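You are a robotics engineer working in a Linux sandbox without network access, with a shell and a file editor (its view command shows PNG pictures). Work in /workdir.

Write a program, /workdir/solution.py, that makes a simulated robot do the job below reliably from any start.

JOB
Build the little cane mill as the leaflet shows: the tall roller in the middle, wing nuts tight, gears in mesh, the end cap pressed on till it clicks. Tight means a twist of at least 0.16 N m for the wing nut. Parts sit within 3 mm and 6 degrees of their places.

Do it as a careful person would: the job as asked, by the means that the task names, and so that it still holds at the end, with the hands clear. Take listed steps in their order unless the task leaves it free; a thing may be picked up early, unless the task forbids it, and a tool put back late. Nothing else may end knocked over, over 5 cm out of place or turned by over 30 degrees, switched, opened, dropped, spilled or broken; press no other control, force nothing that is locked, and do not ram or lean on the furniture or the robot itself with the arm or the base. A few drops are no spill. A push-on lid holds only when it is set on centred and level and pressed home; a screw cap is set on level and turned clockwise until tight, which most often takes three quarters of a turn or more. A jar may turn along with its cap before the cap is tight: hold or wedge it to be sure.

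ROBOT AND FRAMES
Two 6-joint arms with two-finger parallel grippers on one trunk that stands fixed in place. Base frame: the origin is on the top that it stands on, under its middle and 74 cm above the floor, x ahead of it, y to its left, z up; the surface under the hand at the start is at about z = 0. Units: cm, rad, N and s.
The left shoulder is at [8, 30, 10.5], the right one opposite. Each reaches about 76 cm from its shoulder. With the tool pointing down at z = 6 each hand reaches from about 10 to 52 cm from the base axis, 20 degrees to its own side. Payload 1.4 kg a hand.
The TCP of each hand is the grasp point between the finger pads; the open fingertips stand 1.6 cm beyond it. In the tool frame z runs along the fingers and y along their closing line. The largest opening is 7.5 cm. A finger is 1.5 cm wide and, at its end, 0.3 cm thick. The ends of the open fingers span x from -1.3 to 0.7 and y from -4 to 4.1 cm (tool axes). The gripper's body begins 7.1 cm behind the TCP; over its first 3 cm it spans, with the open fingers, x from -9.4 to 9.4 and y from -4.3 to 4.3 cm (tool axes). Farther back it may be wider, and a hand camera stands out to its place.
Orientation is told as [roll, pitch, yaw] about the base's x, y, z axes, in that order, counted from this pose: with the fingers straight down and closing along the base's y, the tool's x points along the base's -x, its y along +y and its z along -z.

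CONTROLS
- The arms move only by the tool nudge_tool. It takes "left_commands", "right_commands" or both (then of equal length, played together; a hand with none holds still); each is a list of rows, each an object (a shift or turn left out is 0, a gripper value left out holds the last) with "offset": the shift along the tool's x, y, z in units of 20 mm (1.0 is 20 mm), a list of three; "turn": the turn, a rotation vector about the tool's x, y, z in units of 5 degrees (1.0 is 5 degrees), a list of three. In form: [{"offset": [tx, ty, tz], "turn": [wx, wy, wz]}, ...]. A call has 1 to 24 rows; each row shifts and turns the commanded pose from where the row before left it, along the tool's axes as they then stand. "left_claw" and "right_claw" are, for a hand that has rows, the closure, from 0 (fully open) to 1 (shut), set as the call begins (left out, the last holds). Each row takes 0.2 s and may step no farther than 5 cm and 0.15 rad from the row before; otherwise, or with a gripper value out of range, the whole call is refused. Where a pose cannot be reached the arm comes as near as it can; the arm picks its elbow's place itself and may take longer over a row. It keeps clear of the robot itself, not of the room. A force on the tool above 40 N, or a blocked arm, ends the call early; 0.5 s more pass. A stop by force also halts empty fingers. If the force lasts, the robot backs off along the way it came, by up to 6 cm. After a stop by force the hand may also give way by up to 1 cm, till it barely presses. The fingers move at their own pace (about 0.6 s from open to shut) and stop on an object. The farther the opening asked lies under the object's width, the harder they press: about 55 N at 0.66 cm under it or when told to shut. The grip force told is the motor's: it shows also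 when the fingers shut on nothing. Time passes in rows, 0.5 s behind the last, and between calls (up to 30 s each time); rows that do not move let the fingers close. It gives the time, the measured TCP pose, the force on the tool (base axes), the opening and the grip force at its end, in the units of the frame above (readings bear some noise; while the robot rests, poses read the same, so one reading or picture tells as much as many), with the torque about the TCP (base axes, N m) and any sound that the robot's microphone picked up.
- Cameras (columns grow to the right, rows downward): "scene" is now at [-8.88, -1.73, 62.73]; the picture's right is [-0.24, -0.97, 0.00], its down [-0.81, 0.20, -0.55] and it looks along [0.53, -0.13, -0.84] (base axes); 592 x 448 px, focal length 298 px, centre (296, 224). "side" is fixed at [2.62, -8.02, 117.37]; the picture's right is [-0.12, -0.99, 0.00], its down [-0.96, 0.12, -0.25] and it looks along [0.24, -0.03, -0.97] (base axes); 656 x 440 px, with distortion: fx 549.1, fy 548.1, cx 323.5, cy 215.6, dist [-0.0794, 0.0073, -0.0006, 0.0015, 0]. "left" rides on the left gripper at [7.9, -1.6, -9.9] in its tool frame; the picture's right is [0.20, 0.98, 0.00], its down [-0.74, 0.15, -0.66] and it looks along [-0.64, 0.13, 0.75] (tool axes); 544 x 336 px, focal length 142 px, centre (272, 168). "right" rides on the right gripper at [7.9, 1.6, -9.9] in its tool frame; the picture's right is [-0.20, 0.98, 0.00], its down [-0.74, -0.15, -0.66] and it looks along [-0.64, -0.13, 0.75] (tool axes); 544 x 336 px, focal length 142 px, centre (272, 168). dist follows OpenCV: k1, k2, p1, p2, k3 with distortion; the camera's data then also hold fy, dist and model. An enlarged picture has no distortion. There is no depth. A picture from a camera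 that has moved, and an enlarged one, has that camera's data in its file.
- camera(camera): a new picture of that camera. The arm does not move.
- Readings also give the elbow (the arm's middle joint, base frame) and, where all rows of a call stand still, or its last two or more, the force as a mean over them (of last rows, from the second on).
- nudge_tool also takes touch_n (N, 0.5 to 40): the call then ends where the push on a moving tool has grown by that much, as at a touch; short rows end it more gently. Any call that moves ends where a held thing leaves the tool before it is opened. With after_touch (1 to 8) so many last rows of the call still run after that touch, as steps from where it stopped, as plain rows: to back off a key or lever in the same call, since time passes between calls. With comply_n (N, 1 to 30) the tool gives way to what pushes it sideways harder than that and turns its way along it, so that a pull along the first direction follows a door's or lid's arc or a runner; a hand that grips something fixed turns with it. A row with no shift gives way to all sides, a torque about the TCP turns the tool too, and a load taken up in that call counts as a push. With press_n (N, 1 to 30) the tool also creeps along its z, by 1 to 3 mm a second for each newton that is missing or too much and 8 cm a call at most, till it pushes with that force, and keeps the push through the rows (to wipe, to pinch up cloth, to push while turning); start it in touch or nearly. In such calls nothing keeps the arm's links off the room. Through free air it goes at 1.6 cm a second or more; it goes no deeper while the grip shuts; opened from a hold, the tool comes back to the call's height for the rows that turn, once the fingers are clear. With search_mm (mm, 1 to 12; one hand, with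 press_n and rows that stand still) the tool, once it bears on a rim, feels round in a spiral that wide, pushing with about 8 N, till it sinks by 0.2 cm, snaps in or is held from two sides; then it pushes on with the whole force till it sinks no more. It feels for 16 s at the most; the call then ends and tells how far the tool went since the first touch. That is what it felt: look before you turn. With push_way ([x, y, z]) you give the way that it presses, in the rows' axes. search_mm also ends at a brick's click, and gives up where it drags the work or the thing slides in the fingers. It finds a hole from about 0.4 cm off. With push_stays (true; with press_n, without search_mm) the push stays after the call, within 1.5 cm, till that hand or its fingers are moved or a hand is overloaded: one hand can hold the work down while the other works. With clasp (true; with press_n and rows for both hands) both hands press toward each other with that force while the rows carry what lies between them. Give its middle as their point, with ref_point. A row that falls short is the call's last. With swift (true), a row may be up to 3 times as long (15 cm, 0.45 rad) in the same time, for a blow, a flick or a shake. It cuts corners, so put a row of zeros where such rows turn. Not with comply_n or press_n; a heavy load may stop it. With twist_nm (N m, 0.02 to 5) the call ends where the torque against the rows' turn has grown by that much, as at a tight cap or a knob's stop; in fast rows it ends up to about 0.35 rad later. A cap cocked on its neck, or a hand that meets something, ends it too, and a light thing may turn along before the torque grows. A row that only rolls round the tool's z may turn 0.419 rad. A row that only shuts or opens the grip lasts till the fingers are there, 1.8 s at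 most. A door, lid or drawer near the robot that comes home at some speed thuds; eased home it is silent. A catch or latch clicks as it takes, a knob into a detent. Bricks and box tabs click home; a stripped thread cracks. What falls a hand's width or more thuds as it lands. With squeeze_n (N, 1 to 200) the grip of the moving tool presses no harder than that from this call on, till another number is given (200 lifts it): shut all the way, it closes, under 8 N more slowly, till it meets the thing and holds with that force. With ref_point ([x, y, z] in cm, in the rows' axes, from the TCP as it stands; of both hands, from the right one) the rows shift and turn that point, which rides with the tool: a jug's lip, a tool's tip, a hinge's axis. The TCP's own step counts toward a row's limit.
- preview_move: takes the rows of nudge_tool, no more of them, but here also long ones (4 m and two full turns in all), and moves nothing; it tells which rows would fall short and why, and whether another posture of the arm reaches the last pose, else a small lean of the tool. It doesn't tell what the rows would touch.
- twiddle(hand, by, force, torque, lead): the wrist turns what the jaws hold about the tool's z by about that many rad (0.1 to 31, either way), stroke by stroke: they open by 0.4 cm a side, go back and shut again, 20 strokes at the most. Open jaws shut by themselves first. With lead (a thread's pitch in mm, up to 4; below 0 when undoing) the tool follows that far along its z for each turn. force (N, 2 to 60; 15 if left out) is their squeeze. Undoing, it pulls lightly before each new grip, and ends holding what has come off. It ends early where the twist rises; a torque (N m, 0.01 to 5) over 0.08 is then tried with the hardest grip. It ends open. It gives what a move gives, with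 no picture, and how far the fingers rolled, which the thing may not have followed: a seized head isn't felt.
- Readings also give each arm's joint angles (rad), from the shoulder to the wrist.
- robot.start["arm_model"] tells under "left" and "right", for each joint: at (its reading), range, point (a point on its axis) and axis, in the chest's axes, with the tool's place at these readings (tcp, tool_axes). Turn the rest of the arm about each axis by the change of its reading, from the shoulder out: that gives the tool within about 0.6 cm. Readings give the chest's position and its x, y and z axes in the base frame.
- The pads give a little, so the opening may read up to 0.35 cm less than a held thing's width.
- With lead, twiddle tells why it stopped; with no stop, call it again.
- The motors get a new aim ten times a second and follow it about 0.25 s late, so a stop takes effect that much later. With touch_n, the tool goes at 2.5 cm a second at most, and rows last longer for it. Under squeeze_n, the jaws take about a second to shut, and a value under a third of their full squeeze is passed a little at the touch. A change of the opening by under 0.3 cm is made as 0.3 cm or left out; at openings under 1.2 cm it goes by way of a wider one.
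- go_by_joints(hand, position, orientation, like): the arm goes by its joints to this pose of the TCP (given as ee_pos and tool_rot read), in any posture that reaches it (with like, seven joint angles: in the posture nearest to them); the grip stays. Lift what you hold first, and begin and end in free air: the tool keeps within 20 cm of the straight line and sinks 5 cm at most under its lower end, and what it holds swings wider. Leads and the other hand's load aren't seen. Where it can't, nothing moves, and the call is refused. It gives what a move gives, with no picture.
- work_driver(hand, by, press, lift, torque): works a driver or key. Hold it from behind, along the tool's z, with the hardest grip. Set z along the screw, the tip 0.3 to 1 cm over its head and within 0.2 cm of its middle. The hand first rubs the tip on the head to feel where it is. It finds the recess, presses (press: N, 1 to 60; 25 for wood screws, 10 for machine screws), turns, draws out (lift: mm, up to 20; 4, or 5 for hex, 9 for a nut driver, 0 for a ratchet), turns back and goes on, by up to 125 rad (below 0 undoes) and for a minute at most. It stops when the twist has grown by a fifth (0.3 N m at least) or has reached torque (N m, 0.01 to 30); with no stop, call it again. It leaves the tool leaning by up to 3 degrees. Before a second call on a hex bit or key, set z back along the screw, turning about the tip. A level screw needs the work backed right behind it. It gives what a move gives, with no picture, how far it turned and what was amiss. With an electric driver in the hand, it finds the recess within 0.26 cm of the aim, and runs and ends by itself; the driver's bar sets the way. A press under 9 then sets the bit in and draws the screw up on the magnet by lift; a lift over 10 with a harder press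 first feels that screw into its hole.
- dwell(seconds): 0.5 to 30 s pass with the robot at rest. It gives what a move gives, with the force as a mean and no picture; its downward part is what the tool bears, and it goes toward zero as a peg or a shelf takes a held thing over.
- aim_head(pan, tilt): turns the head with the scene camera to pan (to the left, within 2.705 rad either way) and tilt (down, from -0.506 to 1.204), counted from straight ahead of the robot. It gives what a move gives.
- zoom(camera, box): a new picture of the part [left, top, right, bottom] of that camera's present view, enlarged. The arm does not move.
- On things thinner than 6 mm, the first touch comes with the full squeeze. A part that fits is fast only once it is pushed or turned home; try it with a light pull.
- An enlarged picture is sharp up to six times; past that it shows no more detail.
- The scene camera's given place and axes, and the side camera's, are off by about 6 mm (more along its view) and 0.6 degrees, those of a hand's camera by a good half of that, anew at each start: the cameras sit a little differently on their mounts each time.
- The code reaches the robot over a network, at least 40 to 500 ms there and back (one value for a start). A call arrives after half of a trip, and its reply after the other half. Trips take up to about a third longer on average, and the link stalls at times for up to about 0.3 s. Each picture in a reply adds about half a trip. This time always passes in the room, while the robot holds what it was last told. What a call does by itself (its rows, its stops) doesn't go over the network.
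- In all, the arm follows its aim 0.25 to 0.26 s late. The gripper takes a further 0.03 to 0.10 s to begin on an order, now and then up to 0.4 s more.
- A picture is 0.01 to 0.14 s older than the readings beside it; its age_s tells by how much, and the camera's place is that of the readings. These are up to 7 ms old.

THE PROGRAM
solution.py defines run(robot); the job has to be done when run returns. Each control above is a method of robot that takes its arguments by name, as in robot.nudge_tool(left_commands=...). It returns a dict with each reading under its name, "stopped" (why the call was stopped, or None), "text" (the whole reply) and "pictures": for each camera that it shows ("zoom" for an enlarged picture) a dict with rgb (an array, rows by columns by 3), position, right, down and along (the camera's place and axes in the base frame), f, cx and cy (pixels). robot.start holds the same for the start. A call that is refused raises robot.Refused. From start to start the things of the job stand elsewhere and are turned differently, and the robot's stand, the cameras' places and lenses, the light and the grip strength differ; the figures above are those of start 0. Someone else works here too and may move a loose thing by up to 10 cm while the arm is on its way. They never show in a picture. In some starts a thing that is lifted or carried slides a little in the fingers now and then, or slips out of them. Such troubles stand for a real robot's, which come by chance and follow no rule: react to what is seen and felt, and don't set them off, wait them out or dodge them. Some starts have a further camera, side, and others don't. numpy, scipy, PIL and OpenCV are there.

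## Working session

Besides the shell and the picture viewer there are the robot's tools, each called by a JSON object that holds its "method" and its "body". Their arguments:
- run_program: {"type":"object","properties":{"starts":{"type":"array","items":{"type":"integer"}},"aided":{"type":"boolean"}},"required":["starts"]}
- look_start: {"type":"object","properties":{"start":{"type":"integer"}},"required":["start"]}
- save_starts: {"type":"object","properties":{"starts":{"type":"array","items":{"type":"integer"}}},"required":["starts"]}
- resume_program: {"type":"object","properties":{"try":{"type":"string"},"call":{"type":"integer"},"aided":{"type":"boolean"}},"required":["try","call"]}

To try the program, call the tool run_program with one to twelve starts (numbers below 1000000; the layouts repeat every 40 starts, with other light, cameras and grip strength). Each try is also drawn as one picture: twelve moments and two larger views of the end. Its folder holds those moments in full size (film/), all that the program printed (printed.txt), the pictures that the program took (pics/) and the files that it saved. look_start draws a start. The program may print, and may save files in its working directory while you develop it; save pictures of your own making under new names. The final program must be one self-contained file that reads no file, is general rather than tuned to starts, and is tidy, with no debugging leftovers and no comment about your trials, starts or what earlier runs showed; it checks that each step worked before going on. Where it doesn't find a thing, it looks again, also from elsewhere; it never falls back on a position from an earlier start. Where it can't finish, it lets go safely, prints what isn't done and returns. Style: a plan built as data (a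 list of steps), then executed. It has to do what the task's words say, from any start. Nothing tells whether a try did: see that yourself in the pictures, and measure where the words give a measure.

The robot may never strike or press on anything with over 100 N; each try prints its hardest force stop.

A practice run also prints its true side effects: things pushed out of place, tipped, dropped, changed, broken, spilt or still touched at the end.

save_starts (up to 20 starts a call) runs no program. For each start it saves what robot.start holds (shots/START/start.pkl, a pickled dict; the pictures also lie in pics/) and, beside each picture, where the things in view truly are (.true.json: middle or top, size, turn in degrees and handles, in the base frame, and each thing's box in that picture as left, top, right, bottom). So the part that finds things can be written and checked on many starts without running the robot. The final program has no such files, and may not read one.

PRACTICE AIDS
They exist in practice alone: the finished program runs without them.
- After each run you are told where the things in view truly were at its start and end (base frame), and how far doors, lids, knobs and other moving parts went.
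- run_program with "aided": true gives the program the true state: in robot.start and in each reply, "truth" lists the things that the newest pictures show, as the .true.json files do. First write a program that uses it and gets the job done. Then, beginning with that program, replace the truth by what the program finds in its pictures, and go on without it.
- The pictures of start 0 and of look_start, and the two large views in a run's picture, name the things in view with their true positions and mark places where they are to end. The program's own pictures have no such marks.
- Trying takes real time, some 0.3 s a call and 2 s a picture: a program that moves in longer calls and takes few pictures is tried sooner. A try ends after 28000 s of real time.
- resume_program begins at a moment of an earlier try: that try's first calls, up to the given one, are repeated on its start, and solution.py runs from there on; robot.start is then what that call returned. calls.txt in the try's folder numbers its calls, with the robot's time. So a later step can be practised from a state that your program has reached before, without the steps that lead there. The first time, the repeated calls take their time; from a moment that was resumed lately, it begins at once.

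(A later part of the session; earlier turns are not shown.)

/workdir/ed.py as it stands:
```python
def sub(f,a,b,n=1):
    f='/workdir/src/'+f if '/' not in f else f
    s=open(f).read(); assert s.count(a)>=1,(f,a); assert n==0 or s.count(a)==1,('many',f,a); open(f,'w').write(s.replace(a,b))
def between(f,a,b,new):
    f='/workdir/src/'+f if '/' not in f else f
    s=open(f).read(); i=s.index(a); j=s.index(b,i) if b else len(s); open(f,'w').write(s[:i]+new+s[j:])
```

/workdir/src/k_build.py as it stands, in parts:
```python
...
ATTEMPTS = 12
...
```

```bash
cd /workdir && sed -n 240,470p src/j_hands.py
```

```text
            arm.seen_at(tool.T)
            for p, unknown in zip(loose, wobbly):
                p.T = unknown.T
        return seen

    def sight_held(self, arm, at_mill=False, loose=(), doubt=1.0):
        """Look at the held part, to put right how it lies in the hand."""
        self.check_grip(arm)
        part, kind = arm.held, arm.held.kind
        T, size = arm.tool @ arm.in_hand, min(kind.shape.radius, 6.0)
        end, middle = T[:3, 3], apply(T, kind.middle)
        spans = [(end, 6.0), ((end + middle) / 2, 12 + 2 * size)] if at_mill else [(middle, 2 * size + 3)]
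        views = [self.eyes.shoot(arm.side, *span) for span in spans] + self.eyes.shoot_fixed(middle, 2 * kind.shape.radius + 8)
        tries = [(arm.in_hand, wider, CLEAR) for wider in (doubt, 2.0, 4.0)] + [(slip, 2.5, CLEAR + 0.05) for slip in slips(arm)]
        for guess, wider, least in tries + [(arm.in_hand, doubt, FAINT)]:
            grip = Unknown(guess, 0.15 * wider, 3.0 * wider, about=0.5 * Z)
            seen = self.fit_scene(arm, views, part, grip, at_mill, loose, min(wider, 2.5), least)
            if min(seen[:1 + at_mill]) > least:
                arm.in_hand = grip.T
                part.T = arm.tool @ arm.in_hand
                return
        raise Trouble(f"the {kind.name} in the hand can't be made out")

    def sight_seated(self, arm, part, turn=2.0):
        """Look at a part in the mill. Returns its pose as seen, or None."""
        size = part.kind.shape.radius
        views = [self.eyes.shoot(arm.side, part.middle, 2 * min(size, 6.0) + 8)] + self.eyes.shoot_fixed(part.middle, 2 * size + 8)
        for wider, angle in [(1.0, 0.0)] + [(3.0, angle) for angle in part.kind.other_turns()]:
            place = Unknown(part.T @ spin(angle), 0.12 * wider, [1.5 * wider, 1.5 * wider, turn * wider], about=part.middle)
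            if self.fit_scene(arm, views, part, place, True, doubt=min(wider, 2.0))[0] > CLEAR + 0.05 * (angle != 0):
                return place.T
        return None

    # ---- taking and letting go

    def widest(self, arm, T, width, part):
        """How far the fingers can open round a part, with the tool at T."""
        q = arm.joints(np.array([T, T @ pose(-Z * APPROACH / 2)]))[0]
        openings = [min(OPEN, round(width + play, 1)) for play in (1.8, 1.4, 1.0, LEAST_PLAY)]
        gaps = [self.world.arm_clearance(arm, q, opening, [part], reach=0.5).min() for opening in openings]
        return next(opening for opening, room in zip(openings, gaps) if room > min(0.3, gaps[-1] - 0.03))

    def pick_up(self, route):
        """Grip and lift a part. Returns False where the grip has to be chosen anew."""
        arm, part = route.arm, route.part
        part.T, part.misses = route.start, part.misses + ((arm.side, route.start @ route.grip),)
        opening = self.widest(arm, part.T @ route.grip, route.width, part)
        self.travel(arm, part.T @ route.grip @ pose(-Z * APPROACH), opening)
        if not self.sight_loose(arm, part):
            return False
        T = part.T @ route.grip
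        if self.world.arm_clearance(arm, arm.joints(T[None])[0], opening, [part])[0] < -0.12:
            return False
        arm.glide(T @ pose(-Z * 2.5))
        arm.settle(T @ pose(-Z * 2.5), 0.1, 2)
        reply = arm.glide(T, step=0.6, touch_n=12)
        arm.settle(T, 0.08, 2)
        if part.kind is NUT and abs(part.tilt - 90 * DEG) < 15 * DEG:
            arm.reach(shifted(T, -Z * (self.world.clearance(T[None], hand_balls(arm.side, opening), [])[0] + 0.15)), step=0.3)
        say("at grip", reply["stopped"], (inv(T) @ arm.tool)[:3, 3], "open %.2f/%.2f" % (arm.opening, opening), reply[arm.side + "_ft_force"])  # DEV
        reply = arm.set_opening(0.0)
        say("gripped %.2f of %.2f" % (arm.opening, route.width), reply[arm.side + "_gripper_force"], reply[arm.side + "_ft_force"])  # DEV
        on_corners = part.kind is GEAR and HUB_FLATS + 0.17 < arm.opening < 3.0
        if on_corners or not -0.45 < arm.opening - route.width < 0.25:
            arm.set_opening(opening)
            arm.glide(T @ pose(-Z * APPROACH))
            if on_corners:
                part.T = part.T @ spin(30 * DEG)
                return False
            self.find_again(arm, part)
            raise Trouble(f"the grip on the {part.kind.name} missed")
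        arm.held, arm.in_hand, arm.held_width, part.home = part, inv(route.grip), arm.opening, part.T
        T, arm.sent = arm.tool, arm.read()
        reply = arm.reach(T, shifted(T, Z * 1.0), shifted(T, Z * 3.2), step=0.7)
        say("lifted", reply[arm.side + "_ft_force"], "%.2f" % arm.opening, arm.tool[:3, 3] - T[:3, 3], (arm.q - arm.joints(shifted(T, Z * 3.2))[0]) / DEG)  # DEV
        arm.settle(shifted(T, Z * 3.2), 0.3, 2)
        self.sight_held(arm)
        if not well_held(arm):
            self.set_down(arm, Spot(part.home, 1), part.home)
            return False
        part.misses = ()
        return True

    def shove(self, parts):
        """Slide one of these parts with the fingertips to where it is easier to grip."""
        options = [option for part in parts if part.kind.shape.radius < 4.5 for option in shoves(self.world, part)]
        if not options:
            raise Trouble(f"no {parts[0].kind.name} is within reach")
        _, arm, part, start, move = max(options, key=lambda option: option[0])
        say("shove", arm.side, part.middle, move, "lean %.0f" % (angle_between(start[:3, 2], -Z) / DEG), ["%.1f" % o[0] for o in options])  # DEV
        before = part.middle
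        self.travel(arm, shifted(start, 3 * Z), SHOVE_OPENING)
        if self.sight_loose(arm, part):
            start = shifted(start, (part.middle - before) * (1, 1, 0))
            arm.glide(start, step=0.6, touch_n=12)
            arm.settle(start, 0.1, 2)
            arm.glide(shifted(start, move), step=0.4, touch_n=15)
            way, T = unit(move), arm.tool
            part.T = shifted(part.T, way * max((T - start)[:3, 3] @ way - 0.8, 0))
            arm.glide(shifted(T, -0.7 * way), shifted(T, 3 * Z - 0.7 * way), step=0.6)
            self.find_again(arm, part)

    def check_grip(self, arm):
        if arm.opening < arm.held_width - 0.25:
            part, arm.held = arm.held, None
            part.T = arm.tool @ arm.in_hand
            self.world.lose(part)
            raise Trouble(f"the {part.kind.name} slipped out of the fingers")

    def carry(self, route):
        """Bring the held part over the next spot of its route. Returns that spot and the part's pose there."""
        arm = route.arm
        for _ in range(3):
            grip = arm.in_hand
            spot, T = route.next_spot(inv(grip))
            self.travel(arm, station(T, *spot.way[-1]) @ inv(grip))
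            self.sight_held(arm)
            if alike(grip, arm.in_hand):
                return spot, T
        raise Trouble(f"the {route.part.kind.name} keeps shifting in the fingers")

    def let_go(self, arm):
        part, T = arm.held, arm.tool
        part.T, arm.held = T @ arm.in_hand, None
        arm.reach(T, step=0.6)
        arm.set_opening(self.widest(arm, T, arm.held_width + 0.15, part))
        say("opened", (inv(T) @ arm.tool)[:3, 3], rotvec(inv(T) @ arm.tool) / DEG)  # DEV
        arm.glide(T @ pose(-Z * APPROACH), step=1.0)

    def move_part(self, arm, T):
        A = arm.tool @ arm.in_hand
        shares = np.linspace(0, 1, 2 + int(gap(A, T)[1] / 0.1))[1:]
        arm.glide(*[blend(A, T, s) @ inv(arm.in_hand) for s in shares], step=0.6)
        arm.settle(T @ inv(arm.in_hand), 0.08, 2)
        arm.held.T = arm.tool @ arm.in_hand

    def line_up(self, arm, seat, entry, aside=0.0, loose=(), aim=None):
        """Bring the held part straight over a seat, till its end is about to enter. Returns the seat as it was seen."""
        kind = arm.held.kind
        for look in range(6):
            self.sight_held(arm, True, loose, 1.0 if look == 0 else 0.5)
            T, seat = arm.held.T, aim() if aim else seat
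            if kind.turns == 24:
                seat = seat @ spin(rotvec(inv(seat) @ T)[2])
            off, allowed = inv(shifted(seat, aside)) @ T, 0.11 + 0.02 * look
            say("  off", off[:3, 3] - Z * entry, rotvec(off) / DEG)  # DEV
            tilt, turn = angle_between(off[:3, 2], Z), abs(rotvec(off)[2])
            true = tilt < min(1.5 * DEG, allowed / kind.shape.half[:2].max()) and turn < (allowed / 12 if kind is BRIDGE else 3 * DEG)
            if math.hypot(*off[:2, 3]) < allowed and true and off[2, 3] < entry + 0.55:
                break
            if math.hypot(*off[:2, 3]) > 2.5 or tilt > 14 * DEG:
                raise Trouble(f"the {kind.name} has shifted in the fingers")
            self.move_part(arm, shifted(seat, aside + Z * (entry + 0.3)))
        return seat

    def height_over(self, arm, seat):
        arm.held.T = arm.tool @ arm.in_hand
        return arm.held.T[2, 3] - seat[2, 3]

    def lower(self, arm, seat, ledges=(), most=12.0, twist=0.0, firm=3.0):
        """Let the held part down till it bears on something with the most force allowed, or lightly on its seat.
        Returns how far short of the seat it stays."""
        height, force, arm.sent = self.height_over(arm, seat), 0.0, arm.aim(arm.q)
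        for _ in range(40):
            stride = 0.15 if force else min([1.2] + [max(height - ledge + 0.35, 0.5) for ledge in ledges if height > ledge - 0.2])
            goal = shifted(seat, Z * max(height - stride, -0.1))
            turns = np.array([1, -1, 0]) * twist * min(4 * force / most, 3) if force and twist and height > 0.3 else (0,)
            reply = arm.reach(*[goal @ spin(turn) @ inv(arm.in_hand) for turn in turns], force=force, step=0.4)
            asked, before, height = height - goal[2, 3] + seat[2, 3], height, self.height_over(arm, seat)
            say("   down %.0f" % force, arm.held.T[:3, 3] - seat[:3, 3], rotvec(arm.held.T @ inv(seat)) / DEG, reply[arm.side + "_ft_force"], extra(reply))  # DEV
            self.check_grip(arm)
            if height < -0.2 or height < 0.25 and force >= firm or force >= most and before - height < 0.1:
                break
            if height < 0.15 or before - height < max(0.55 * asked, 0.1):
                force += 3.0
            elif before - height > 0.3:
                force = 0.0
        return height

    def put_in(self, arm, seat, ledges, loose=(), aim=None, **how):
        """Line the held part up and lower it into its seat; where it catches, lift it and try a little aside."""
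        for attempt in range(6):
            aside = 0.17 * (attempt > 1) * rot(Z * attempt * 2.4) @ X
            seen = self.line_up(arm, seat, ledges[0], aside, loose, aim)
            checkpoint(self, "lined", arm.side, seen, ledges)  # DEV
            if self.lower(arm, shifted(seen, aside), ledges, **how) < 0.3:
                return seen
            arm.reach(shifted(arm.tool, Z * (ledges[0] + 0.8 - self.height_over(arm, seat))), step=0.5)
        raise Trouble(f"the {arm.held.kind.name} doesn't go in")

    def ease_down(self, arm, seat, shoulder, loose):
        """Work the held part down over a shoulder in small circles, till it is seen to lie on its seat."""
        for attempt in range(6):
            heights = shoulder + np.linspace(0.35, -0.45, 16)
            asides = [0.3 * rot(Z * (2.1 * i + attempt)) @ X for i in range(len(heights))]
            arm.reach(*[shifted(seat, Z * height + aside) @ inv(arm.in_hand) for height, aside in zip(heights, asides)], step=0.6)
            self.lower(arm, seat, most=3.0)
            self.sight_held(arm, True, loose, 0.5)
            say("  eased", (inv(seat) @ arm.held.T)[:3, 3], "%.1f" % (arm.held.tilt / DEG))  # DEV
            if self.height_over(arm, seat) < 0.3 and arm.held.tilt < 1.7 * DEG:
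                return
            self.move_part(arm, shifted(seat, Z * (shoulder + 0.5)))
        raise Trouble(f"the {arm.held.kind.name} doesn't go down")

    def set_down(self, arm, spot, T):
        """Let the held part go at a spot on its way."""
        part = arm.held
        if spot.socket:
            self.put_in(arm, T, (2.0,))
        else:
            self.lower(arm, T, most=3.0)
        self.let_go(arm)
        part.T = (spot.rest or spot).T
        if spot.rest not in (None, spot) and part.kind.turns < 24:
            self.find_again(arm, part)

    def rise(self, arm):
        """Draw the hand and what it holds straight up, out of whatever it is in."""
        for _ in range(8):
            goal = shifted(arm.tool, Z * 1.6)
            q, room = arm.joints(goal)
            if room < 0 or arm.room(q[None], arm.opening)[0] < 0:
                return
            if self.world.arm_clearance(arm, arm.q[None], arm.opening, load=self.world.load_of(arm))[0] > 0.4:
                return
            arm.glide(goal, step=0.6)
```

```bash
cd /workdir && cat src/k_build.py
```

```text
# ---------------------------------------------------------------- building the mill

ATTEMPTS = 12


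def arc(start, end, step):
    """Angles from start to end, closer together at both ends."""
    count = math.ceil(abs(end - start) / step) + 1
    speed = np.minimum(np.minimum(np.arange(count) + 1, np.arange(count, 0, -1)) / 2, 1)
    return start + (end - start) * np.cumsum(speed) / speed.sum()


def sits_right(T, seat):
    return gap(T, seat)[0] < 0.45 and angle_between(T[:3, 2], Z) < 7 * DEG


class Builder(Hands):
    """The skills that the plan's steps name."""

    def seat_of(self, step):
        return self.world.mill @ pose(step.seat, rot(Z * step.heading * DEG))

    def fetch(self, step, goals):
        """Get a part for the step into a hand, gripped so that it can go to one of the goals, and bring it over that."""
        for _ in range(12):
            parts = self.world.loose(step.kind)
            if not parts:
                raise Trouble(f"no {step.kind.name} is in sight")
            in_the_way = [p for p in parts if np.linalg.norm(p.T[:2, 3] - goals[0].T[:2, 3]) < 2.0]
            route = (cheapest(Route(self.world, part, goals) for part in in_the_way or parts)
                     or cheapest(route for part in parts for route in clearing_routes(self.world, part)))
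            if route: say("route", step.name, route.arm.side, "%.1f" % route.cost, route.part.middle, "tilt %.0f" % (route.part.tilt / DEG), "w %.2f" % route.width, "lean %.0f" % (angle_between((route.start @ route.grip)[:3, 2], -Z) / DEG), route.grip[:3, 3])  # DEV
            if not route:
                self.shove(parts)
            elif self.pick_up(route):
                if in_the_way:
                    route.part.home = None
                    self.rise(route.arm)
                spot, T = self.carry(route)
                if spot in goals:
                    checkpoint(self, "over", step, route.arm.side, spot, T)  # DEV
                    return route.arm, spot, T
                self.set_down(route.arm, spot, T)
        raise Trouble(f"the {step.kind.name} can't be gripped the right way")

    def leave(self, arm, seat):
        """Let the held part go in its seat, and see that it sits there."""
        part = arm.held
        self.let_go(arm)
        part.T = seat
        seen = self.sight_seated(arm, part)
        say("TRUE", truths(part.kind.name.split()[-1]))  # DEV
        if seen is not None and not sits_right(seen, seat):
            part.T = seen
            raise Trouble(f"the {part.kind.name} doesn't sit right")
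        part.T = part.seat = seat if seen is None else seat @ spin(rotvec(inv(seat) @ seen)[2])

    def set_on(self, step, most):
        """Fetch a round part and lower it into its seat. Returns the arm, which still holds it, and the seat."""
        top = step.ledges[0] + HOVER
        arm, _, seat = self.fetch(step, [Spot(self.seat_of(step), 24, ((0, 0), (top / 2, 0), (top, 0)), socket=True)])
        return arm, self.put_in(arm, seat, step.ledges, most=most)

    def slip_on(self, step):
        self.leave(*self.set_on(step, step.push))

    def press_on(self, step):
        """Set the cap on and press ever harder till it clicks."""
        clicks = self.link.clicks
        arm, seat = self.set_on(step, 6.0)
        for force in np.arange(6.0, step.push + 1, 3.0):
            reply = arm.reach(shifted(seat, -0.2 * Z) @ inv(arm.in_hand), force=force, step=0.3)
            say("   press %.0f" % force, self.height_over(arm, seat), reply[arm.side + "_ft_force"], extra(reply))  # DEV
            if self.link.clicks > clicks or reply["stopped"]:
                break
        if self.link.clicks == clicks:
            raise Trouble("the end cap doesn't click")
        self.leave(arm, seat)

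    def over_shaft(self, seat, roller, height):
        """The seat, moved to where the roller's shaft is seen at that height."""
        along = height - roller.seat[2, 3]
        return lambda: shifted(seat, (apply(roller.T, Z * along) - seat[:3, 3]) * (1, 1, 0))

    def lay_bridge(self, step):
        """Thread the bridge on the tall shaft, then on the other shafts and the studs."""
        pause, top = 3.7, step.ledges[0] + HOVER
        arm, spot, seat = self.fetch(step, [
            Spot(self.seat_of(step), 2, ((0, 0), (pause, 0), (pause, turn * DEG), (top, turn * DEG)), socket=True, cost=abs(turn) / 30)
            for turn in range(-60, 61, 15)])
        rollers, halfway = self.world.seated(KING_ROLLER, SIDE_ROLLER), station(seat, *spot.way[-2])
        on_king = self.over_shaft(halfway, self.world.seated_at(seat, KING_ROLLER), 15.5)
        self.put_in(arm, halfway, np.subtract(step.ledges[:2], pause), rollers, on_king, firm=0.0)
        threaded = step.ledges[4] + 0.5
        self.put_in(arm, station(seat, threaded), np.subtract(step.ledges[2:4], threaded), rollers, most=6.0, twist=0.5 * DEG, firm=0.0)
        self.ease_down(arm, seat, step.ledges[4], rollers)
        self.leave(arm, seat)

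    def screw_on(self, step):
        """Set a wing nut on its stud's thread and give it a first turn."""
        half = 30 * DEG
        way = ((0, -half), (0, half), (step.ledges[0] + HOVER, half))
        arm, _, thread = self.fetch(step, [Spot(self.seat_of(step), 24, way, socket=True)])
        self.put_in(arm, thread @ spin(half), step.ledges)
        arm.reach(*[thread @ spin(turn) @ inv(arm.in_hand) for turn in arc(half, -half, 0.1)], force=3.0)
        self.leave(arm, thread @ spin(-half))

    def tighten(self, step):
        """Turn a wing nut down stroke by stroke, gripping two flats of its body or the tips of its wings."""
        seat = self.seat_of(step)
        nut = self.world.seated_at(seat, NUT)
        arm, grip, first, last = widest_sweep(self.world, seat, nut)
        height, wings = nut.T[2, 3] - seat[2, 3], heading((inv(seat) @ nut.T)[:3, 0])

        def at(bearing):
            return station(seat, max(height - 0.15, 0.0), bearing) @ grip

        def bearing_now():
            middle = (first + last) / 2
            return middle + wrap(heading((inv(seat) @ arm.tool @ inv(grip))[:3, 0]) - middle)

        def next_grip():
            return max((first - (first - wings - offset * DEG) % math.pi, offset * DEG) for offset in (22.5, 90, -22.5))

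        self.travel(arm, shifted(at(next_grip()[0]), 1.2 * Z), NUT_OPENING)
        seen = self.sight_seated(arm, nut, 6.0)
        if seen is not None:
            wings = heading((inv(seat) @ seen)[:3, 0])
        for stroke in range(36):
            start, offset = next_grip()
            arm.sweep([at(bearing) for bearing in arc(bearing_now(), start, 0.3)], NUT_OPENING, swift=True)
            arm.settle(at(start), 0.2, 1)
            reply = arm.sweep([at(bearing) for bearing in arc(start, last, 0.3 if height > 0.1 else 0.16)], 0.0, swift=True, twist_nm=0.25)
            if arm.opening < 1.2:
                raise Trouble("the fingers missed the wing nut")
            while (reply["stopped"] or reply[arm.side + "_torque"][2] > 0.22) and bearing_now() > last:
                say("  stop", extra(reply), reply[arm.side + "_torque"], "%.0f" % (bearing_now() / DEG))  # DEV
                reply = arm.glide(at(bearing_now() - 6 * DEG))
                if reply[arm.side + "_torque"][2] > TIGHT:
                    break
            height -= (start - bearing_now()) * THREAD_PITCH / (2 * math.pi)
            wings = bearing_now() - offset
            nut.T = nut.seat = station(seat, max(height, 0.0), wings)
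            say("stroke %.0f..%.0f w %.2f h %.2f" % (start / DEG, bearing_now() / DEG, arm.opening, height), reply[arm.side + "_torque"], extra(reply))  # DEV
            if reply[arm.side + "_torque"][2] > TIGHT:
                arm.glide(arm.tool)
                arm.set_opening(NUT_OPENING)
                arm.glide(shifted(arm.tool, Z * 1.6))
                nut.T = nut.seat = station(seat, 0.0, wings)
                seen = self.sight_seated(arm, nut, 6.0)
                say("TRUE", truths("nut"))  # DEV
                if seen is not None and seen[2, 3] > seat[2, 3] + 0.3:
                    raise Trouble("the wing nut is stuck short of the bridge")
                nut.tight = True
                return
        raise Trouble("the wing nut doesn't get tight")

    def key_on(self, step):
        """Slide a gear or the crank on the flats of its shaft, and turn it to its heading before any teeth meet."""
        seat, top = self.seat_of(step), step.ledges[0] + HOVER
        roller = self.world.seated_at(seat, KING_ROLLER, SIDE_ROLLER)
        for arm in self.world.arms.values():
            self.park(arm)
        roller.detail = SHAFT_SHAPES[roller.kind.name]
        flats = self.eyes.find_turn(roller, roller.detail, 60) + (30 * DEG if step.kind is CRANK else 0)
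        turn, pause = wrap(flats - step.heading * DEG, 60 * DEG), 0.0
        if roller.kind is SIDE_ROLLER:
            neighbour = self.eyes.find_turn(self.world.seated_at(self.world.mill, GEAR), GEAR.shape, 30)
            meshing, pause = wrap(turn + neighbour, 30 * DEG), step.ledges[1]
            seat, turn = seat @ spin(turn - meshing), meshing
        way = ((0, 0), (pause, -HEX_PLAY), (pause, HEX_PLAY), (pause, turn), (top, turn - 0.2), (top, turn + 0.2), (top, turn))
        sixths = range(-2, 4) if step.kind is CRANK else [0]
        goals = [Spot(seat @ spin(k * 60 * DEG), step.kind.turns, way, socket=True, cost=12.0 * (k != 0)) for k in sixths]
        arm, _, seat = self.fetch(step, goals)
        ledges = [ledge - pause for ledge in step.ledges if ledge > pause]
        aim = self.over_shaft(station(seat, pause, turn), roller, seat[2, 3] + step.ledges[0])
        entered = self.put_in(arm, aim(), ledges, [roller], aim, most=step.push, twist=9 * DEG, firm=0.0)
        seat = pose([*entered[:2, 3], seat[2, 3]], seat[:3, :3])
        beyond = -math.copysign(HEX_PLAY, turn)
        arm.reach(*[station(seat, pause + 0.1, angle) @ inv(arm.in_hand) for angle in (*arc(turn, beyond, 0.1), beyond / 2, 0.0)])
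        outward = 0.02 * (seat - self.world.mill)[:3, 3] * (1, 1, 0)
        if self.lower(arm, shifted(seat, outward), step.ledges, step.push, twist=5 * DEG) > 0.3:
            raise Trouble(f"the {step.kind.name} doesn't go down")
        roller.T = roller.seat = roller.seat @ spin(-turn)
        roller.detail = None
        self.leave(arm, seat)

    # ---- keeping track

    def get_ready(self):
        self.clear_the_view()
        if not self.eyes.find_mill():
            for arm in self.world.arms.values():
                arm.follow([arm.q, np.array(PARKED[arm.side][1])])
            if not self.eyes.find_mill():
                raise Trouble("the mill's foot can't be made out")
        tiles = self.eyes.tiles()
        self.eyes.find_bystanders(tiles)
        self.eyes.survey(tiles, self.eyes.shoot_fixed)
        self.look_past_arms([1])
        checkpoint(self, "surveyed")  # DEV
        for arm in self.world.arms.values():
            self.calibrate(arm)
        self.look_closely(KINDS)
        self.eyes.sort_rollers()

    def free_hands(self):
        """Put down what the hands hold, and take them out of the way."""
        for arm in self.world.arms.values():
            made_out = False
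            if arm.held:
                with suppress(Trouble):
                    self.sight_held(arm)
                    made_out = True
            if not arm.held and arm.opening < NUT_OPENING - 0.5 and self.world.arm_clearance(arm, arm.q[None], NUT_OPENING)[0] > 0:
                arm.set_opening(NUT_OPENING)
            self.rise(arm)
            if arm.held:
                self.put_aside(arm, made_out)
        for arm in self.world.arms.values():
            self.park(arm)

    def put_aside(self, arm, made_out):
        """Lay the held part down in a free place or where it was taken from, or else as flat as the grip allows.
        If it can't be made out in the hand, feel for the ground from higher up."""
        world, part, grip = self.world, arm.held, inv(arm.in_hand)
        spots = [spot for spot in way_stations(world, part) if made_out or not spot.socket]
        if part.home is not None:
            spots.append(Spot(part.home, 1, cost=1.0))
        found = best_spot(world, arm, part, grip, arm.held_width, spots, np.zeros(len(spots)))
        if not found:
            spots = way_stations(world, part, [(tilt, tilt) for tilt in range(5, 180, 10)])
            heights = np.array([4 * apply(spot.T, part.kind.middle)[2] for spot in spots])
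            found = best_spot(world, arm, part, grip, max(arm.held_width, 1.3), spots, heights)
        if not found:
            raise Trouble(f"the {part.kind.name} can't be laid down")
        spot, T = found
        self.travel(arm, station(T, 3.0 if made_out else 6.0) @ grip)
        self.set_down(arm, spot, T)

    def check_work(self):
        """See that the mill holds all that has been put in. A part that two looks don't find there is lost."""
        for part in self.eyes.check_mill():
            arm = self.look_down_on(part.middle)
            if arm and self.eyes.is_absent(part, self.eyes.close_ups(arm)(part.middle, 2 * part.kind.shape.radius + 6)):
                self.world.lose(part)
                raise Trouble(f"the {part.kind.name} is no longer in its place")

    def look_in_seat(self, step):
        """A part that got out of the fingers over its seat may be on its way in, or in it."""
        seat, world = self.seat_of(step), self.world
        lost = [p for p in world.lost if p.kind is step.kind and np.linalg.norm((p.T - seat)[:2, 3]) < 3]
        arm = self.look_down_on(seat[:3, 3]) if lost and world.missing([step.kind]) else None
        if arm:
            views, turn = self.eyes.close_ups(arm)(seat[:3, 3], 2 * step.kind.shape.radius + 8), rotvec(inv(seat) @ lost[-1].T)[2]
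            fits = [fit_part(step.kind, views, station(seat, height, turn + more), world.covers())
                    for height in (0, *step.ledges) for more in step.kind.other_turns()]
            fit, T = max(fits, key=lambda pair: pair[0].score)
            say("in seat? %.2f" % fit.score, (inv(seat) @ T)[:3, 3], rotvec(inv(seat) @ T) / DEG)  # DEV
            if fit.score > CLEAR + 0.05:
                world.parts.append(Part(step.kind, T, T if sits_right(T, seat) else None))

    def take_stock(self, step):
        self.check_work()
        self.eyes.check_parts()
        self.look_in_seat(step)
        self.look_past_arms([0, 1])
        self.look_closely([step.kind])
        self.eyes.sort_rollers()

    def is_done(self, step):
        """Whether the step's seat is filled, and, for a nut that is to be tightened, whether that was felt."""
        there = [p for p in self.world.seated(step.kind) if np.linalg.norm((p.seat - self.seat_of(step))[:2, 3]) < 1.5]
        return bool(there) and (step.skill != "tighten" or there[0].tight)

    def to_do(self):
        return [step for step in PLAN if not self.is_done(step)]

    def work(self):
        """Do the plan's steps in their order. Where one goes wrong, clear up, look again and go on from there."""
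        failures, shaken, step = dict.fromkeys(PLAN, 0), False, PLAN[0]
        while shaken or self.to_do():
            step = (self.to_do() or [step])[0]
            checkpoint(self, "step", step)  # DEV
            if not self.world.is_open(self.seat_of(step), step.kind, self.world.seated()):
                raise Trouble(f"the way to the {step.kind.name}'s seat is closed")
            try:
                if shaken:
                    self.free_hands()
                    self.take_stock(step)
                else:
                    getattr(self, step.skill)(step)
                    self.check_work()
                shaken = False
            except Exception as mishap:
                say("TROUBLE", mishap, "" if isinstance(mishap, Trouble) else traceback.format_exc())  # DEV
                failures[step], shaken = failures[step] + 1, True
                if failures[step] == ATTEMPTS:
                    raise

    def withdraw(self):
        """End with empty hands, clear of the work; at the worst, set down what they hold right below them."""
        with suppress(Exception):
            self.free_hands()
            return
        for arm in self.world.arms.values():
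            with suppress(Trouble):
                T = arm.tool
                if arm.held:
                    arm.glide(shifted(T, Z * (TABLE - T[2, 3])), step=0.6, touch_n=8)
                arm.held = None
                arm.set_opening(min(arm.opening + 1.5, OPEN))
                arm.glide(arm.tool @ pose(-Z * APPROACH), shifted(T, 6 * Z) @ pose(-Z * APPROACH), touch_n=12)
        with suppress(Exception):
            self.free_hands()


def run(robot):
    builder = Builder(robot)
    try:
        builder.get_ready()
        builder.work()
        print("The mill is built.")
    except Exception as mishap:
        say("GAVE UP", traceback.format_exc())  # DEV
        print(f"Stopped: {mishap}. Not done: {'; '.join(step.name for step in builder.to_do())}.")
    builder.withdraw()
```

```bash
cd /workdir && ls runs/057_start299 runs/059_start312 | head -50; ls tmp | head -100; tail -5 runs/059_start312/log.txt | cut -c1-600; cat runs/057_start299/printed.txt | head -60 | cut -c1-400
```

```text
runs/057_start299:
calls.txt
ck
dbg
film
film.png
log.txt
moves.txt
pics
printed.txt
solution.py

runs/059_start312:
calls.txt
ck
dbg
film
film.png
log.txt
moves.txt
pics
printed.txt
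solution.py
a.png
a.txt
b.png
b.txt
c.png
c1.py
c2.py
cal.pkl
cb.py
ck44.txt
cm.py
d1.py
dbg
e1.py
e2.py
e3.py
ev.py
f1.py
ff.pkl
ff.py
ff2.py
fm.py
fo.py
g1.py
g2.py
k1.py
m.jpg
m.png
m2.png
mc.py
o1.txt
o2.txt
o3.txt
off.py
p1.py
p2.py
pl.py
pl2.py
pl3.py
prof
r1.py
rep.py
s1.py
s2.py
s3.py
s4.py
sc.py
sc2.py
self.pkl
sh.py
src_old
st.py
t.py
t1.py
t2.py
t3.py
t4.py
t5.py
t6.py
t7.py
t8.py
t9.py
tr.py
v.jpg
v.png
v1.py
v2.py
v3.py
v4.py
w1.py
w2.py
w3.py
weak.py
why.py
world44.pkl
world45.pkl
world46.pkl
world51.pkl
world53.pkl
world56.pkl
world58.pkl
world65.pkl
world74.pkl
world78.pkl
worlds
1039 3945 opened [-0.08  0.05 -0.04] [ 0.01 -0.12 -0.33]
1042 3950 seen end cap [0.62 0.36] [0.6  0.66] [258, 172] place [ 0.12  0.05 -0.05] [-0.16 -0.14 -0.  ] tool [0.02 0.04 0.01] 0.2
1043 3953 TRUE [([32.7, -11.9, 17.5], -5.0, 1)]
1044 3955 mill 0.66 [220] [-0.01  0.02 -0.  ] -0.11
1047 3963 END
The mill is built.
```

```bash
cd /workdir && grep -n "def truths" -A14 harness.py; for r in 312 313 316 285 293 314 295; do echo == $r; grep -E "TRUE|eased|seen bridge|^[0-9]+ [0-9]+ mill" runs/059_start$r/log.txt | grep -A12 eased | cut -c1-200 | head -14;  grep -E "TRUE" runs/059_start$r/log.txt | tail -3 | cut -c1-200; done
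```

```text
38:def truths(*names):
39-    if not _D['robot'].start.get('truth'): return ''
40-    r = _D['robot'].camera(camera='scene')
41-    return [(t['centre'], t['yaw'], t['tilt']) for t in r.get('truth', []) if any(n in t['name'] for n in names)]
42-def snap(b, tag, camera, point, height):
43-    os.makedirs('dbg', exist_ok=True); cv2.imwrite('dbg/%04d_%s.jpg' % (_D['n'], tag), b.eyes.shoot(camera, np.array(point, float), height).rgb[..., ::-1])
44-class _Robot:
45-    def __init__(s, r): s.r, s.start, s.Refused = r, r.start, r.Refused
46-    def __getattr__(s, name):
47-        f = getattr(s.r, name)
48-        def call(**k):
49-            r = f(**k); _D['n'] += 1; _D['last'] = r
50-            if r.get('truth'): _D['truth'] = r['truth']
51-            if name not in ('zoom', 'camera'):
52-                with open('moves.txt', 'a') as o: print(_D['n'], name, {a: (len(v) if 'commands' in a else v) for a, v in k.items()}, '|', extra(r), file=o)
== 312
 547 1494   eased [-0.05 -0.02  0.02] 0.5
 552 1511 seen bridge [0.67 0.55] [0.67 0.64] [272, 450] place [ 0.04 -0.   -0.01] [-0.01  0.2   0.04] tool [-0.01  0.09 -0.1 ] 0.1
 553 1512 TRUE [([32.6, -12.0, 11.8], -90.0, 0)]
 587 1598 TRUE [([21.4, -29.2, 2.3], 53.0, 0), ([32.5, -22.8, 14.1], 91.0, 0)]
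 641 2039 TRUE [([21.4, -29.2, 2.3], 53.0, 0), ([32.5, -22.8, 13.3], 35.0, 0)]
 674 2125 TRUE [([32.5, -1.2, 14.1], 106.0, 0), ([32.5, -22.8, 13.3], 35.0, 0)]
 739 2665 TRUE [([32.5, -1.2, 13.3], 48.0, 0), ([32.5, -22.8, 13.3], 35.0, 0)]
 792 2931 TRUE [([47.2, -39.2, 2.4], 161.0, 0), ([32.6, -12.1, 13.5], 150.0, 0), ([48.1, -58.1, 1.9], 144.0, 15)]
 845 3185 TRUE [([47.2, -39.2, 2.4], 161.0, 0), ([32.6, -12.1, 13.5], 150.0, 0), ([32.6, -17.0, 13.5], 166.0, 0)]
 964 3637 TRUE [([32.6, -7.0, 13.5], -165.0, 0), ([32.5, -12.1, 13.5], 151.0, 0), ([32.6, -17.0, 13.5], 166.0, 0)]
1008 3782 TRUE [([38.6, -8.6, 17.8], 30.0, 4)]
1009 3783 mill 0.64 [244] [-0.01  0.02 -0.  ] -0.09
1043 3953 TRUE [([32.7, -11.9, 17.5], -5.0, 1)]
 964 3637 TRUE [([32.6, -7.0, 13.5], -165.0, 0), ([32.5, -12.1, 13.5], 151.0, 0), ([32.6, -17.0, 13.5], 166.0, 0)]
1008 3782 TRUE [([38.6, -8.6, 17.8], 30.0, 4)]
1043 3953 TRUE [([32.7, -11.9, 17.5], -5.0, 1)]
== 313
 616 1665   eased [-0.   -0.03  0.04] 0.5
 621 1687 seen bridge [0.69 0.62] [0.67 0.7 ] [226, 448] place [ 0.01 -0.02  0.  ] [ 0.03 -0.39  0.17] tool [ 0.02  0.06 -0.06] 0.1
 622 1689 TRUE [([32.5, -12.0, 11.8], -90.0, 0)]
 655 1771 TRUE [([25.4, -31.7, 2.3], -53.0, 0), ([32.5, -22.8, 14.1], 0.0, 0)]
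 712 2244 TRUE [([25.4, -31.7, 2.3], -53.0, 0), ([32.5, -22.8, 13.3], -55.0, 0)]
 750 2332 TRUE [([32.5, -1.2, 14.1], -59.0, 0), ([32.5, -22.8, 13.3], -55.0, 0)]
 814 2872 TRUE [([32.5, -1.2, 13.3], -119.0, 0), ([32.5, -22.8, 13.3], -55.0, 0)]
 861 2989 TRUE [([32.6, -11.9, 13.5], -30.0, 0), ([48.6, -59.2, 1.2], -177.0, 0), ([42.9, -44.8, 2.4], -84.0, 0)]
 911 3119 TRUE [([32.5, -12.0, 13.5], -23.0, 0), ([48.6, -59.2, 1.2], -177.0, 0), ([32.6, -17.0, 13.5], -46.0, 0)]
 969 3293 TRUE [([32.5, -12.0, 13.5], -23.0, 0), ([32.5, -6.9, 13.5], -112.0, 0), ([32.6, -17.0, 13.5], -46.0, 0)]
1013 3524 TRUE [([38.5, -8.5, 17.8], 31.0, 4)]
1014 3525 mill 0.69 [221] [-0.05  0.06  0.  ] -0.11
1025 3564 mill 0.68 [245] [-0.05  0.06  0.  ] -0.11
 969 3293 TRUE [([32.5, -12.0, 13.5], -23.0, 0), ([32.5, -6.9, 13.5], -112.0, 0), ([32.6, -17.0, 13.5], -46.0, 0)]
1013 3524 TRUE [([38.5, -8.5, 17.8], 31.0, 4)]
1145 3977 TRUE [([32.6, -11.9, 17.5], -102.0, 1)]
== 316
 714 1991   eased [-0.01  0.06  0.04] 0.2
 719 2011 seen bridge [0.69 0.59] [0.69 0.69] [220, 440] place [-0.02  0.04  0.04] [-0.02 -0.26 -0.02] tool [ 0.04 -0.    0.04] 0.2
 720 2012 TRUE [([32.5, -22.0, 11.8], -90.0, 0)]
 754 2198 TRUE [([25.5, -38.1, 2.3], 159.0, 0), ([32.5, -32.8, 14.1], -120.0, 0)]
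 808 2719 TRUE [([25.5, -38.1, 2.3], 159.0, 0), ([32.5, -32.8, 13.3], -177.0, 0)]
 868 2935 TRUE [([32.5, -11.2, 14.1], 106.0, 0), ([32.5, -32.8, 13.3], -177.0, 0)]
 921 3441 TRUE [([32.5, -11.2, 13.3], 49.0, 0), ([32.5, -32.8, 13.3], -177.0, 0)]
 968 3581 TRUE [([46.5, -42.0, 2.4], -90.0, 0), ([32.6, -22.0, 13.5], -150.0, 0), ([49.3, -62.9, 2.4], -76.0, 0)]
1005 3699 TRUE [([32.4, -27.0, 13.5], -76.0, 0), ([32.6, -22.0, 13.5], -150.0, 0), ([49.3, -62.9, 2.4], -76.0, 0)]
1006 3700 mill 0.64 [195] [-0.04  0.04  0.  ] -0.06
1048 3853 TRUE [([32.4, -27.0, 13.5], -76.0, 0), ([32.6, -22.0, 13.5], -150.0, 0), ([32.4, -16.9, 13.5], -15.0, 0)]
1049 3854 mill 0.66 [180] [-0.05  0.04  0.  ] -0.08
1089 3990 TRUE [([38.5, -18.5, 17.8], 30.0, 4)]
1048 3853 TRUE [([32.4, -27.0, 13.5], -76.0, 0), ([32.6, -22.0, 13.5], -150.0, 0), ([32.4, -16.9, 13.5], -15.0, 0)]
1089 3990 TRUE [([38.5, -18.5, 17.8], 30.0, 4)]
1124 4150 TRUE [([32.6, -22.0, 17.5], -8.0, 0)]
== 285
 663 1776   eased [0.01 0.05 0.09] 0.3
 668 1799 seen bridge [0.71 0.53] [0.71 0.69] [194, 398] place [0.02 0.02 0.03] [ 0.04 -0.24 -0.03] tool [ 0.04  0.12 -0.05] 0.3
 669 1800 TRUE [([32.5, -12.0, 11.8], -90.0, 0)]
 705 1883 TRUE [([17.0, -12.4, 0.8], -75.0, 125), ([32.5, -22.8, 14.1], -179.0, 0)]
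 757 2416 TRUE [([17.0, -12.4, 0.8], -75.0, 125), ([32.5, -22.8, 13.3], 121.0, 0)]
 850 2717 TRUE [([32.5, -1.2, 14.1], 106.0, 0), ([32.5, -22.8, 13.3], 121.0, 0)]
 908 3243 TRUE [([32.5, -1.2, 13.3], 44.0, 0), ([32.5, -22.8, 13.3], 121.0, 0)]
 964 3394 TRUE [([48.0, -30.3, 2.4], -99.0, 0), ([32.5, -11.9, 13.5], 30.0, 0), ([43.8, -50.4, 2.4], 57.0, 0)]
1021 3534 TRUE [([48.0, -30.3, 2.4], -99.0, 0), ([32.5, -12.0, 13.5], 30.0, 0), ([32.5, -16.9, 13.5], 135.0, 0)]
1022 3535 mill 0.67 [253] [-0.07  0.01 -0.  ] -0.08
1064 3663 TRUE [([32.4, -7.0, 13.5], -135.0, 0), ([32.5, -11.9, 13.5], 30.0, 0), ([32.5, -16.9, 13.5], 135.0, 0)]
1065 3664 mill 0.67 [250] [-0.07  0.02 -0.  ] -0.07
1104 3829 TRUE [([38.5, -8.4, 17.8], 30.0, 4)]
1064 3663 TRUE [([32.4, -7.0, 13.5], -135.0, 0), ([32.5, -11.9, 13.5], 30.0, 0), ([32.5, -16.9, 13.5], 135.0, 0)]
1104 3829 TRUE [([38.5, -8.4, 17.8], 30.0, 4)]
1172 4194 TRUE [([32.7, -11.9, 17.5], -22.0, 1)]
== 293
 680 1803   eased [-0.01  0.11  0.05] 0.2
 685 1818 seen bridge [0.69 0.58] [0.69 0.66] [304, 442] place [-0.01  0.04  0.04] [-0.01 -1.04 -0.09] tool [ 0.04  0.03 -0.02] 0.1
 686 1819 TRUE [([32.5, -22.0, 11.8], -90.0, 0)]
 720 1993 TRUE [([16.9, -45.3, 0.9], 128.0, 90), ([32.5, -32.8, 14.1], 151.0, 0)]
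 778 2474 TRUE [([16.9, -45.3, 0.9], 128.0, 90), ([32.5, -32.8, 13.3], 92.0, 0)]
 884 2892 TRUE [([32.5, -11.2, 14.1], 15.0, 0), ([32.5, -32.8, 13.3], 92.0, 0)]
 940 3391 TRUE [([32.5, -11.2, 13.3], -39.0, 0), ([32.5, -32.8, 13.3], 92.0, 0)]
 996 3531 TRUE [([32.5, -22.0, 13.5], -90.0, 0), ([38.4, -69.7, 1.2], -104.0, 0), ([46.9, -64.1, 2.4], -87.0, 0)]
1046 3668 TRUE [([32.5, -22.0, 13.5], -90.0, 0), ([32.6, -27.0, 13.5], -44.0, 0), ([46.9, -64.1, 2.4], -87.0, 0)]
1047 3668 mill 0.49 [177] [0.03 0.02 0.  ] 0.34
1092 3800 TRUE [([32.5, -22.0, 13.5], -90.0, 0), ([32.6, -27.0, 13.5], -44.0, 0), ([32.5, -17.0, 13.5], 16.0, 0)]
1093 3800 mill 0.51 [166] [-0.02  0.02  0.  ] 0.10
1135 3950 TRUE [([38.5, -18.6, 17.8], 30.0, 4)]
1092 3800 TRUE [([32.5, -22.0, 13.5], -90.0, 0), ([32.6, -27.0, 13.5], -44.0, 0), ([32.5, -17.0, 13.5], 16.0, 0)]
1135 3950 TRUE [([38.5, -18.6, 17.8], 30.0, 4)]
1180 4164 TRUE [([32.6, -22.0, 17.5], -5.0, 1)]
== 314
 510 1371   eased [-0.06  0.01  0.  ] 0.2
 515 1395 seen bridge [0.64 0.58] [0.59 0.68] [296, 437] place [ 0.06 -0.01  0.03] [-0.12  0.95  0.11] tool [-0.08  0.2  -0.16] 0.3
 516 1396 TRUE [([27.6, -7.0, 11.8], -90.0, 0)]
 588 1783 TRUE [([27.5, -17.8, 14.1], 15.0, 0), ([11.9, -42.1, 0.9], 84.0, 90)]
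 642 2274 TRUE [([27.5, -17.8, 13.3], -35.0, 0), ([11.9, -42.1, 0.9], 84.0, 90)]
 733 2711 TRUE [([27.5, -17.8, 13.3], -35.0, 0), ([27.5, 3.8, 14.1], -165.0, 0)]
 787 3235 TRUE [([27.5, -17.8, 13.3], -35.0, 0), ([27.5, 3.8, 13.3], 137.0, 0)]
 832 3368 TRUE [([27.5, -6.9, 13.5], -30.0, 0), ([43.5, -40.5, 2.4], 157.0, 0), ([34.3, -49.2, 2.4], 61.0, 0)]
 884 3506 TRUE [([27.5, -6.9, 13.5], -30.0, 0), ([43.5, -40.5, 2.4], 157.0, 0), ([27.6, -11.9, 13.5], 105.0, 0)]
 928 3663 TRUE [([27.5, -6.9, 13.5], -30.0, 0), ([27.5, -2.0, 13.5], -164.0, 0), ([27.6, -11.9, 13.5], 105.0, 0)]
 968 3830 TRUE [([33.5, -3.4, 17.8], 30.0, 4)]
1007 4002 TRUE [([27.6, -6.9, 17.5], -95.0, 1)]
1008 4003 mill 0.66 [209] [-0.05  0.02 -0.  ] -0.11
 928 3663 TRUE [([27.5, -6.9, 13.5], -30.0, 0), ([27.5, -2.0, 13.5], -164.0, 0), ([27.6, -11.9, 13.5], 105.0, 0)]
 968 3830 TRUE [([33.5, -3.4, 17.8], 30.0, 4)]
1007 4002 TRUE [([27.6, -6.9, 17.5], -95.0, 1)]
== 295
 637 1681   eased [0.03 0.   0.03] 0.3
 642 1701 seen bridge [0.7  0.56] [0.7 0.7] [293, 398] place [ 0.04 -0.01  0.02] [-0.06 -0.67  0.02] tool [ 0.04  0.06 -0.11] 0.2
 643 1702 TRUE [([32.6, -12.0, 11.8], -90.0, 0)]
 678 1885 TRUE [([17.1, -23.0, 0.9], 94.0, 90), ([32.5, -22.8, 14.1], 0.0, 0)]
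 733 2352 TRUE [([17.1, -23.0, 0.9], 94.0, 90), ([32.5, -22.8, 13.3], -57.0, 0)]
1022 3262 mill 0.63 [259] [-0.04 -0.    0.  ] -0.04
1070 3444 mill 0.64 [259] [-0.03 -0.    0.  ] -0.04
1140 3609 TRUE [([32.5, -1.2, 14.1], -75.0, 0), ([32.5, -22.8, 13.3], -57.0, 0)]
1141 3610 mill 0.65 [240] [-0.04  0.    0.  ] -0.04
1207 4137 TRUE [([32.5, -1.2, 13.3], -128.0, 0), ([32.5, -22.8, 13.3], -57.0, 0)]
1208 4138 mill 0.61 [217] [-0.05  0.01  0.  ] -0.01
1253 4262 TRUE [([32.5, -12.0, 13.5], -89.0, 0), ([35.9, -57.3, 2.0], 25.0, 18), ([44.9, -58.8, 1.8], 162.0, 13)]
1254 4263 mill 0.62 [250] [-0.05  0.01  0.  ] -0.01
1342 4519 TRUE [([32.5, -12.0, 13.5], -89.0, 0), ([32.6, -17.0, 13.5], 134.0, 0), ([32.5, -7.1, 13.5], -106.0, 0)]
1483 5002 TRUE [([38.5, -8.5, 17.8], 31.0, 4)]
1521 5140 TRUE [([32.6, -12.0, 17.5], 40.0, 1)]
```

```bash
cd /workdir && cat build.py && python3 - <<'E'
from ed import sub
sub('src/k_build.py','''                failures[step], shaken = failures[step] + 1, True
                if failures[step] == ATTEMPTS:
                    raise
''','''                failures[step], shaken = failures[step] + 1, True
                if failures[step] == ATTEMPTS:
                    raise
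                print(f"While about to {step.name}: {mishap}. Clearing up and looking again.")
''')
E
python3 build.py final && head -30 solution.py && wc -l solution.py && awk 'length>130' solution.py | wc -l && awk 'length>140' solution.py | cut -c1-200; grep -n -i -E "DEV|say\(|show\(|checkpoint|open\(|pickle|truth" solution.py | head
```

```text
import glob,sys,re
src=''.join(open(f).read() for f in sorted(glob.glob('/workdir/src/*.py')))
if sys.argv[1]=='final': src=''.join(l for l in src.splitlines(True) if not l.rstrip().endswith('# DEV'))
else:
    src+=open('/workdir/harness.py').read()
    if len(sys.argv)>2: src+=open(sys.argv[2]).read()
open('/workdir/solution.py','w').write(src); compile(src,'s','exec'); print(len(src.splitlines()),'lines')
import symtable, builtins
top = symtable.symtable(src, 's', 'exec'); known = {s.get_name() for s in top.get_symbols() if s.is_assigned() or s.is_imported() or s.is_namespace()} | set(dir(builtins))
used = set()
def walk(t):
    for s in t.get_symbols():
        if s.is_referenced() and (s.is_global() or t is top):
            used.add(s.get_name())
            if s.get_name() not in known: print('UNDEFINED', s.get_name(), 'in', t.get_name())
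    for c in t.get_children(): walk(c)
walk(top)
attrs = set(re.findall(r'def (\w+)', src)) | set(re.findall(r'self\.(\w+)[^=\n]*=', src)) | set(re.findall(r', self\.(\w+)', src)) | set(re.findall(r'^    (\w+): ', src, re.M))
for n in sorted(set(re.findall(r'\b(?:self|arm|world|eyes|part|step|route|kind|spot)\.(\w+)', src)) - attrs): print('ATTR?', n)
if sys.argv[1] == 'final':
    print('unused:', sorted(n for n in known - set(dir(builtins)) - used), [n for n in re.findall(r'    def (\w+)', src) if len(re.findall(r'\b' + n + r'\b', src)) < 2])
2903 lines
unused: ['finger_shape', 'run'] ['__post_init__']
import copy
import itertools
import math
import re
from contextlib import suppress
from dataclasses import astuple, dataclass
from functools import lru_cache

import cv2
import numpy as np
from scipy import ndimage, optimize, spatial
from scipy.spatial.transform import Rotation

# ---------------------------------------------------------------- rigid motions (cm, rad)

X, Y, Z = np.eye(3)
DEG = math.pi / 180
TOOL_DOWN = np.diag([-1.0, 1.0, -1.0])


def unit(v):
    v = np.asarray(v, float)
    return v / max(np.linalg.norm(v), 1e-12)


def cross(a, b):
    a, b = np.asarray(a, float), np.asarray(b, float)
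    return a[..., [1, 2, 0]] * b[..., [2, 0, 1]] - a[..., [2, 0, 1]] * b[..., [1, 2, 0]]


2903 solution.py
24
1288:    def is_open(self, seat, kind, parts):
1671:        return [part for part in world.seated() if world.is_open(part.seat, part.kind, world.parts) and self.is_absent(part, views)]
2186:    def reopen(self, arm, opening):
2207:            self.reopen(arm, opening)
2862:            if not self.world.is_open(self.seat_of(step), step.kind, self.world.seated()):
```

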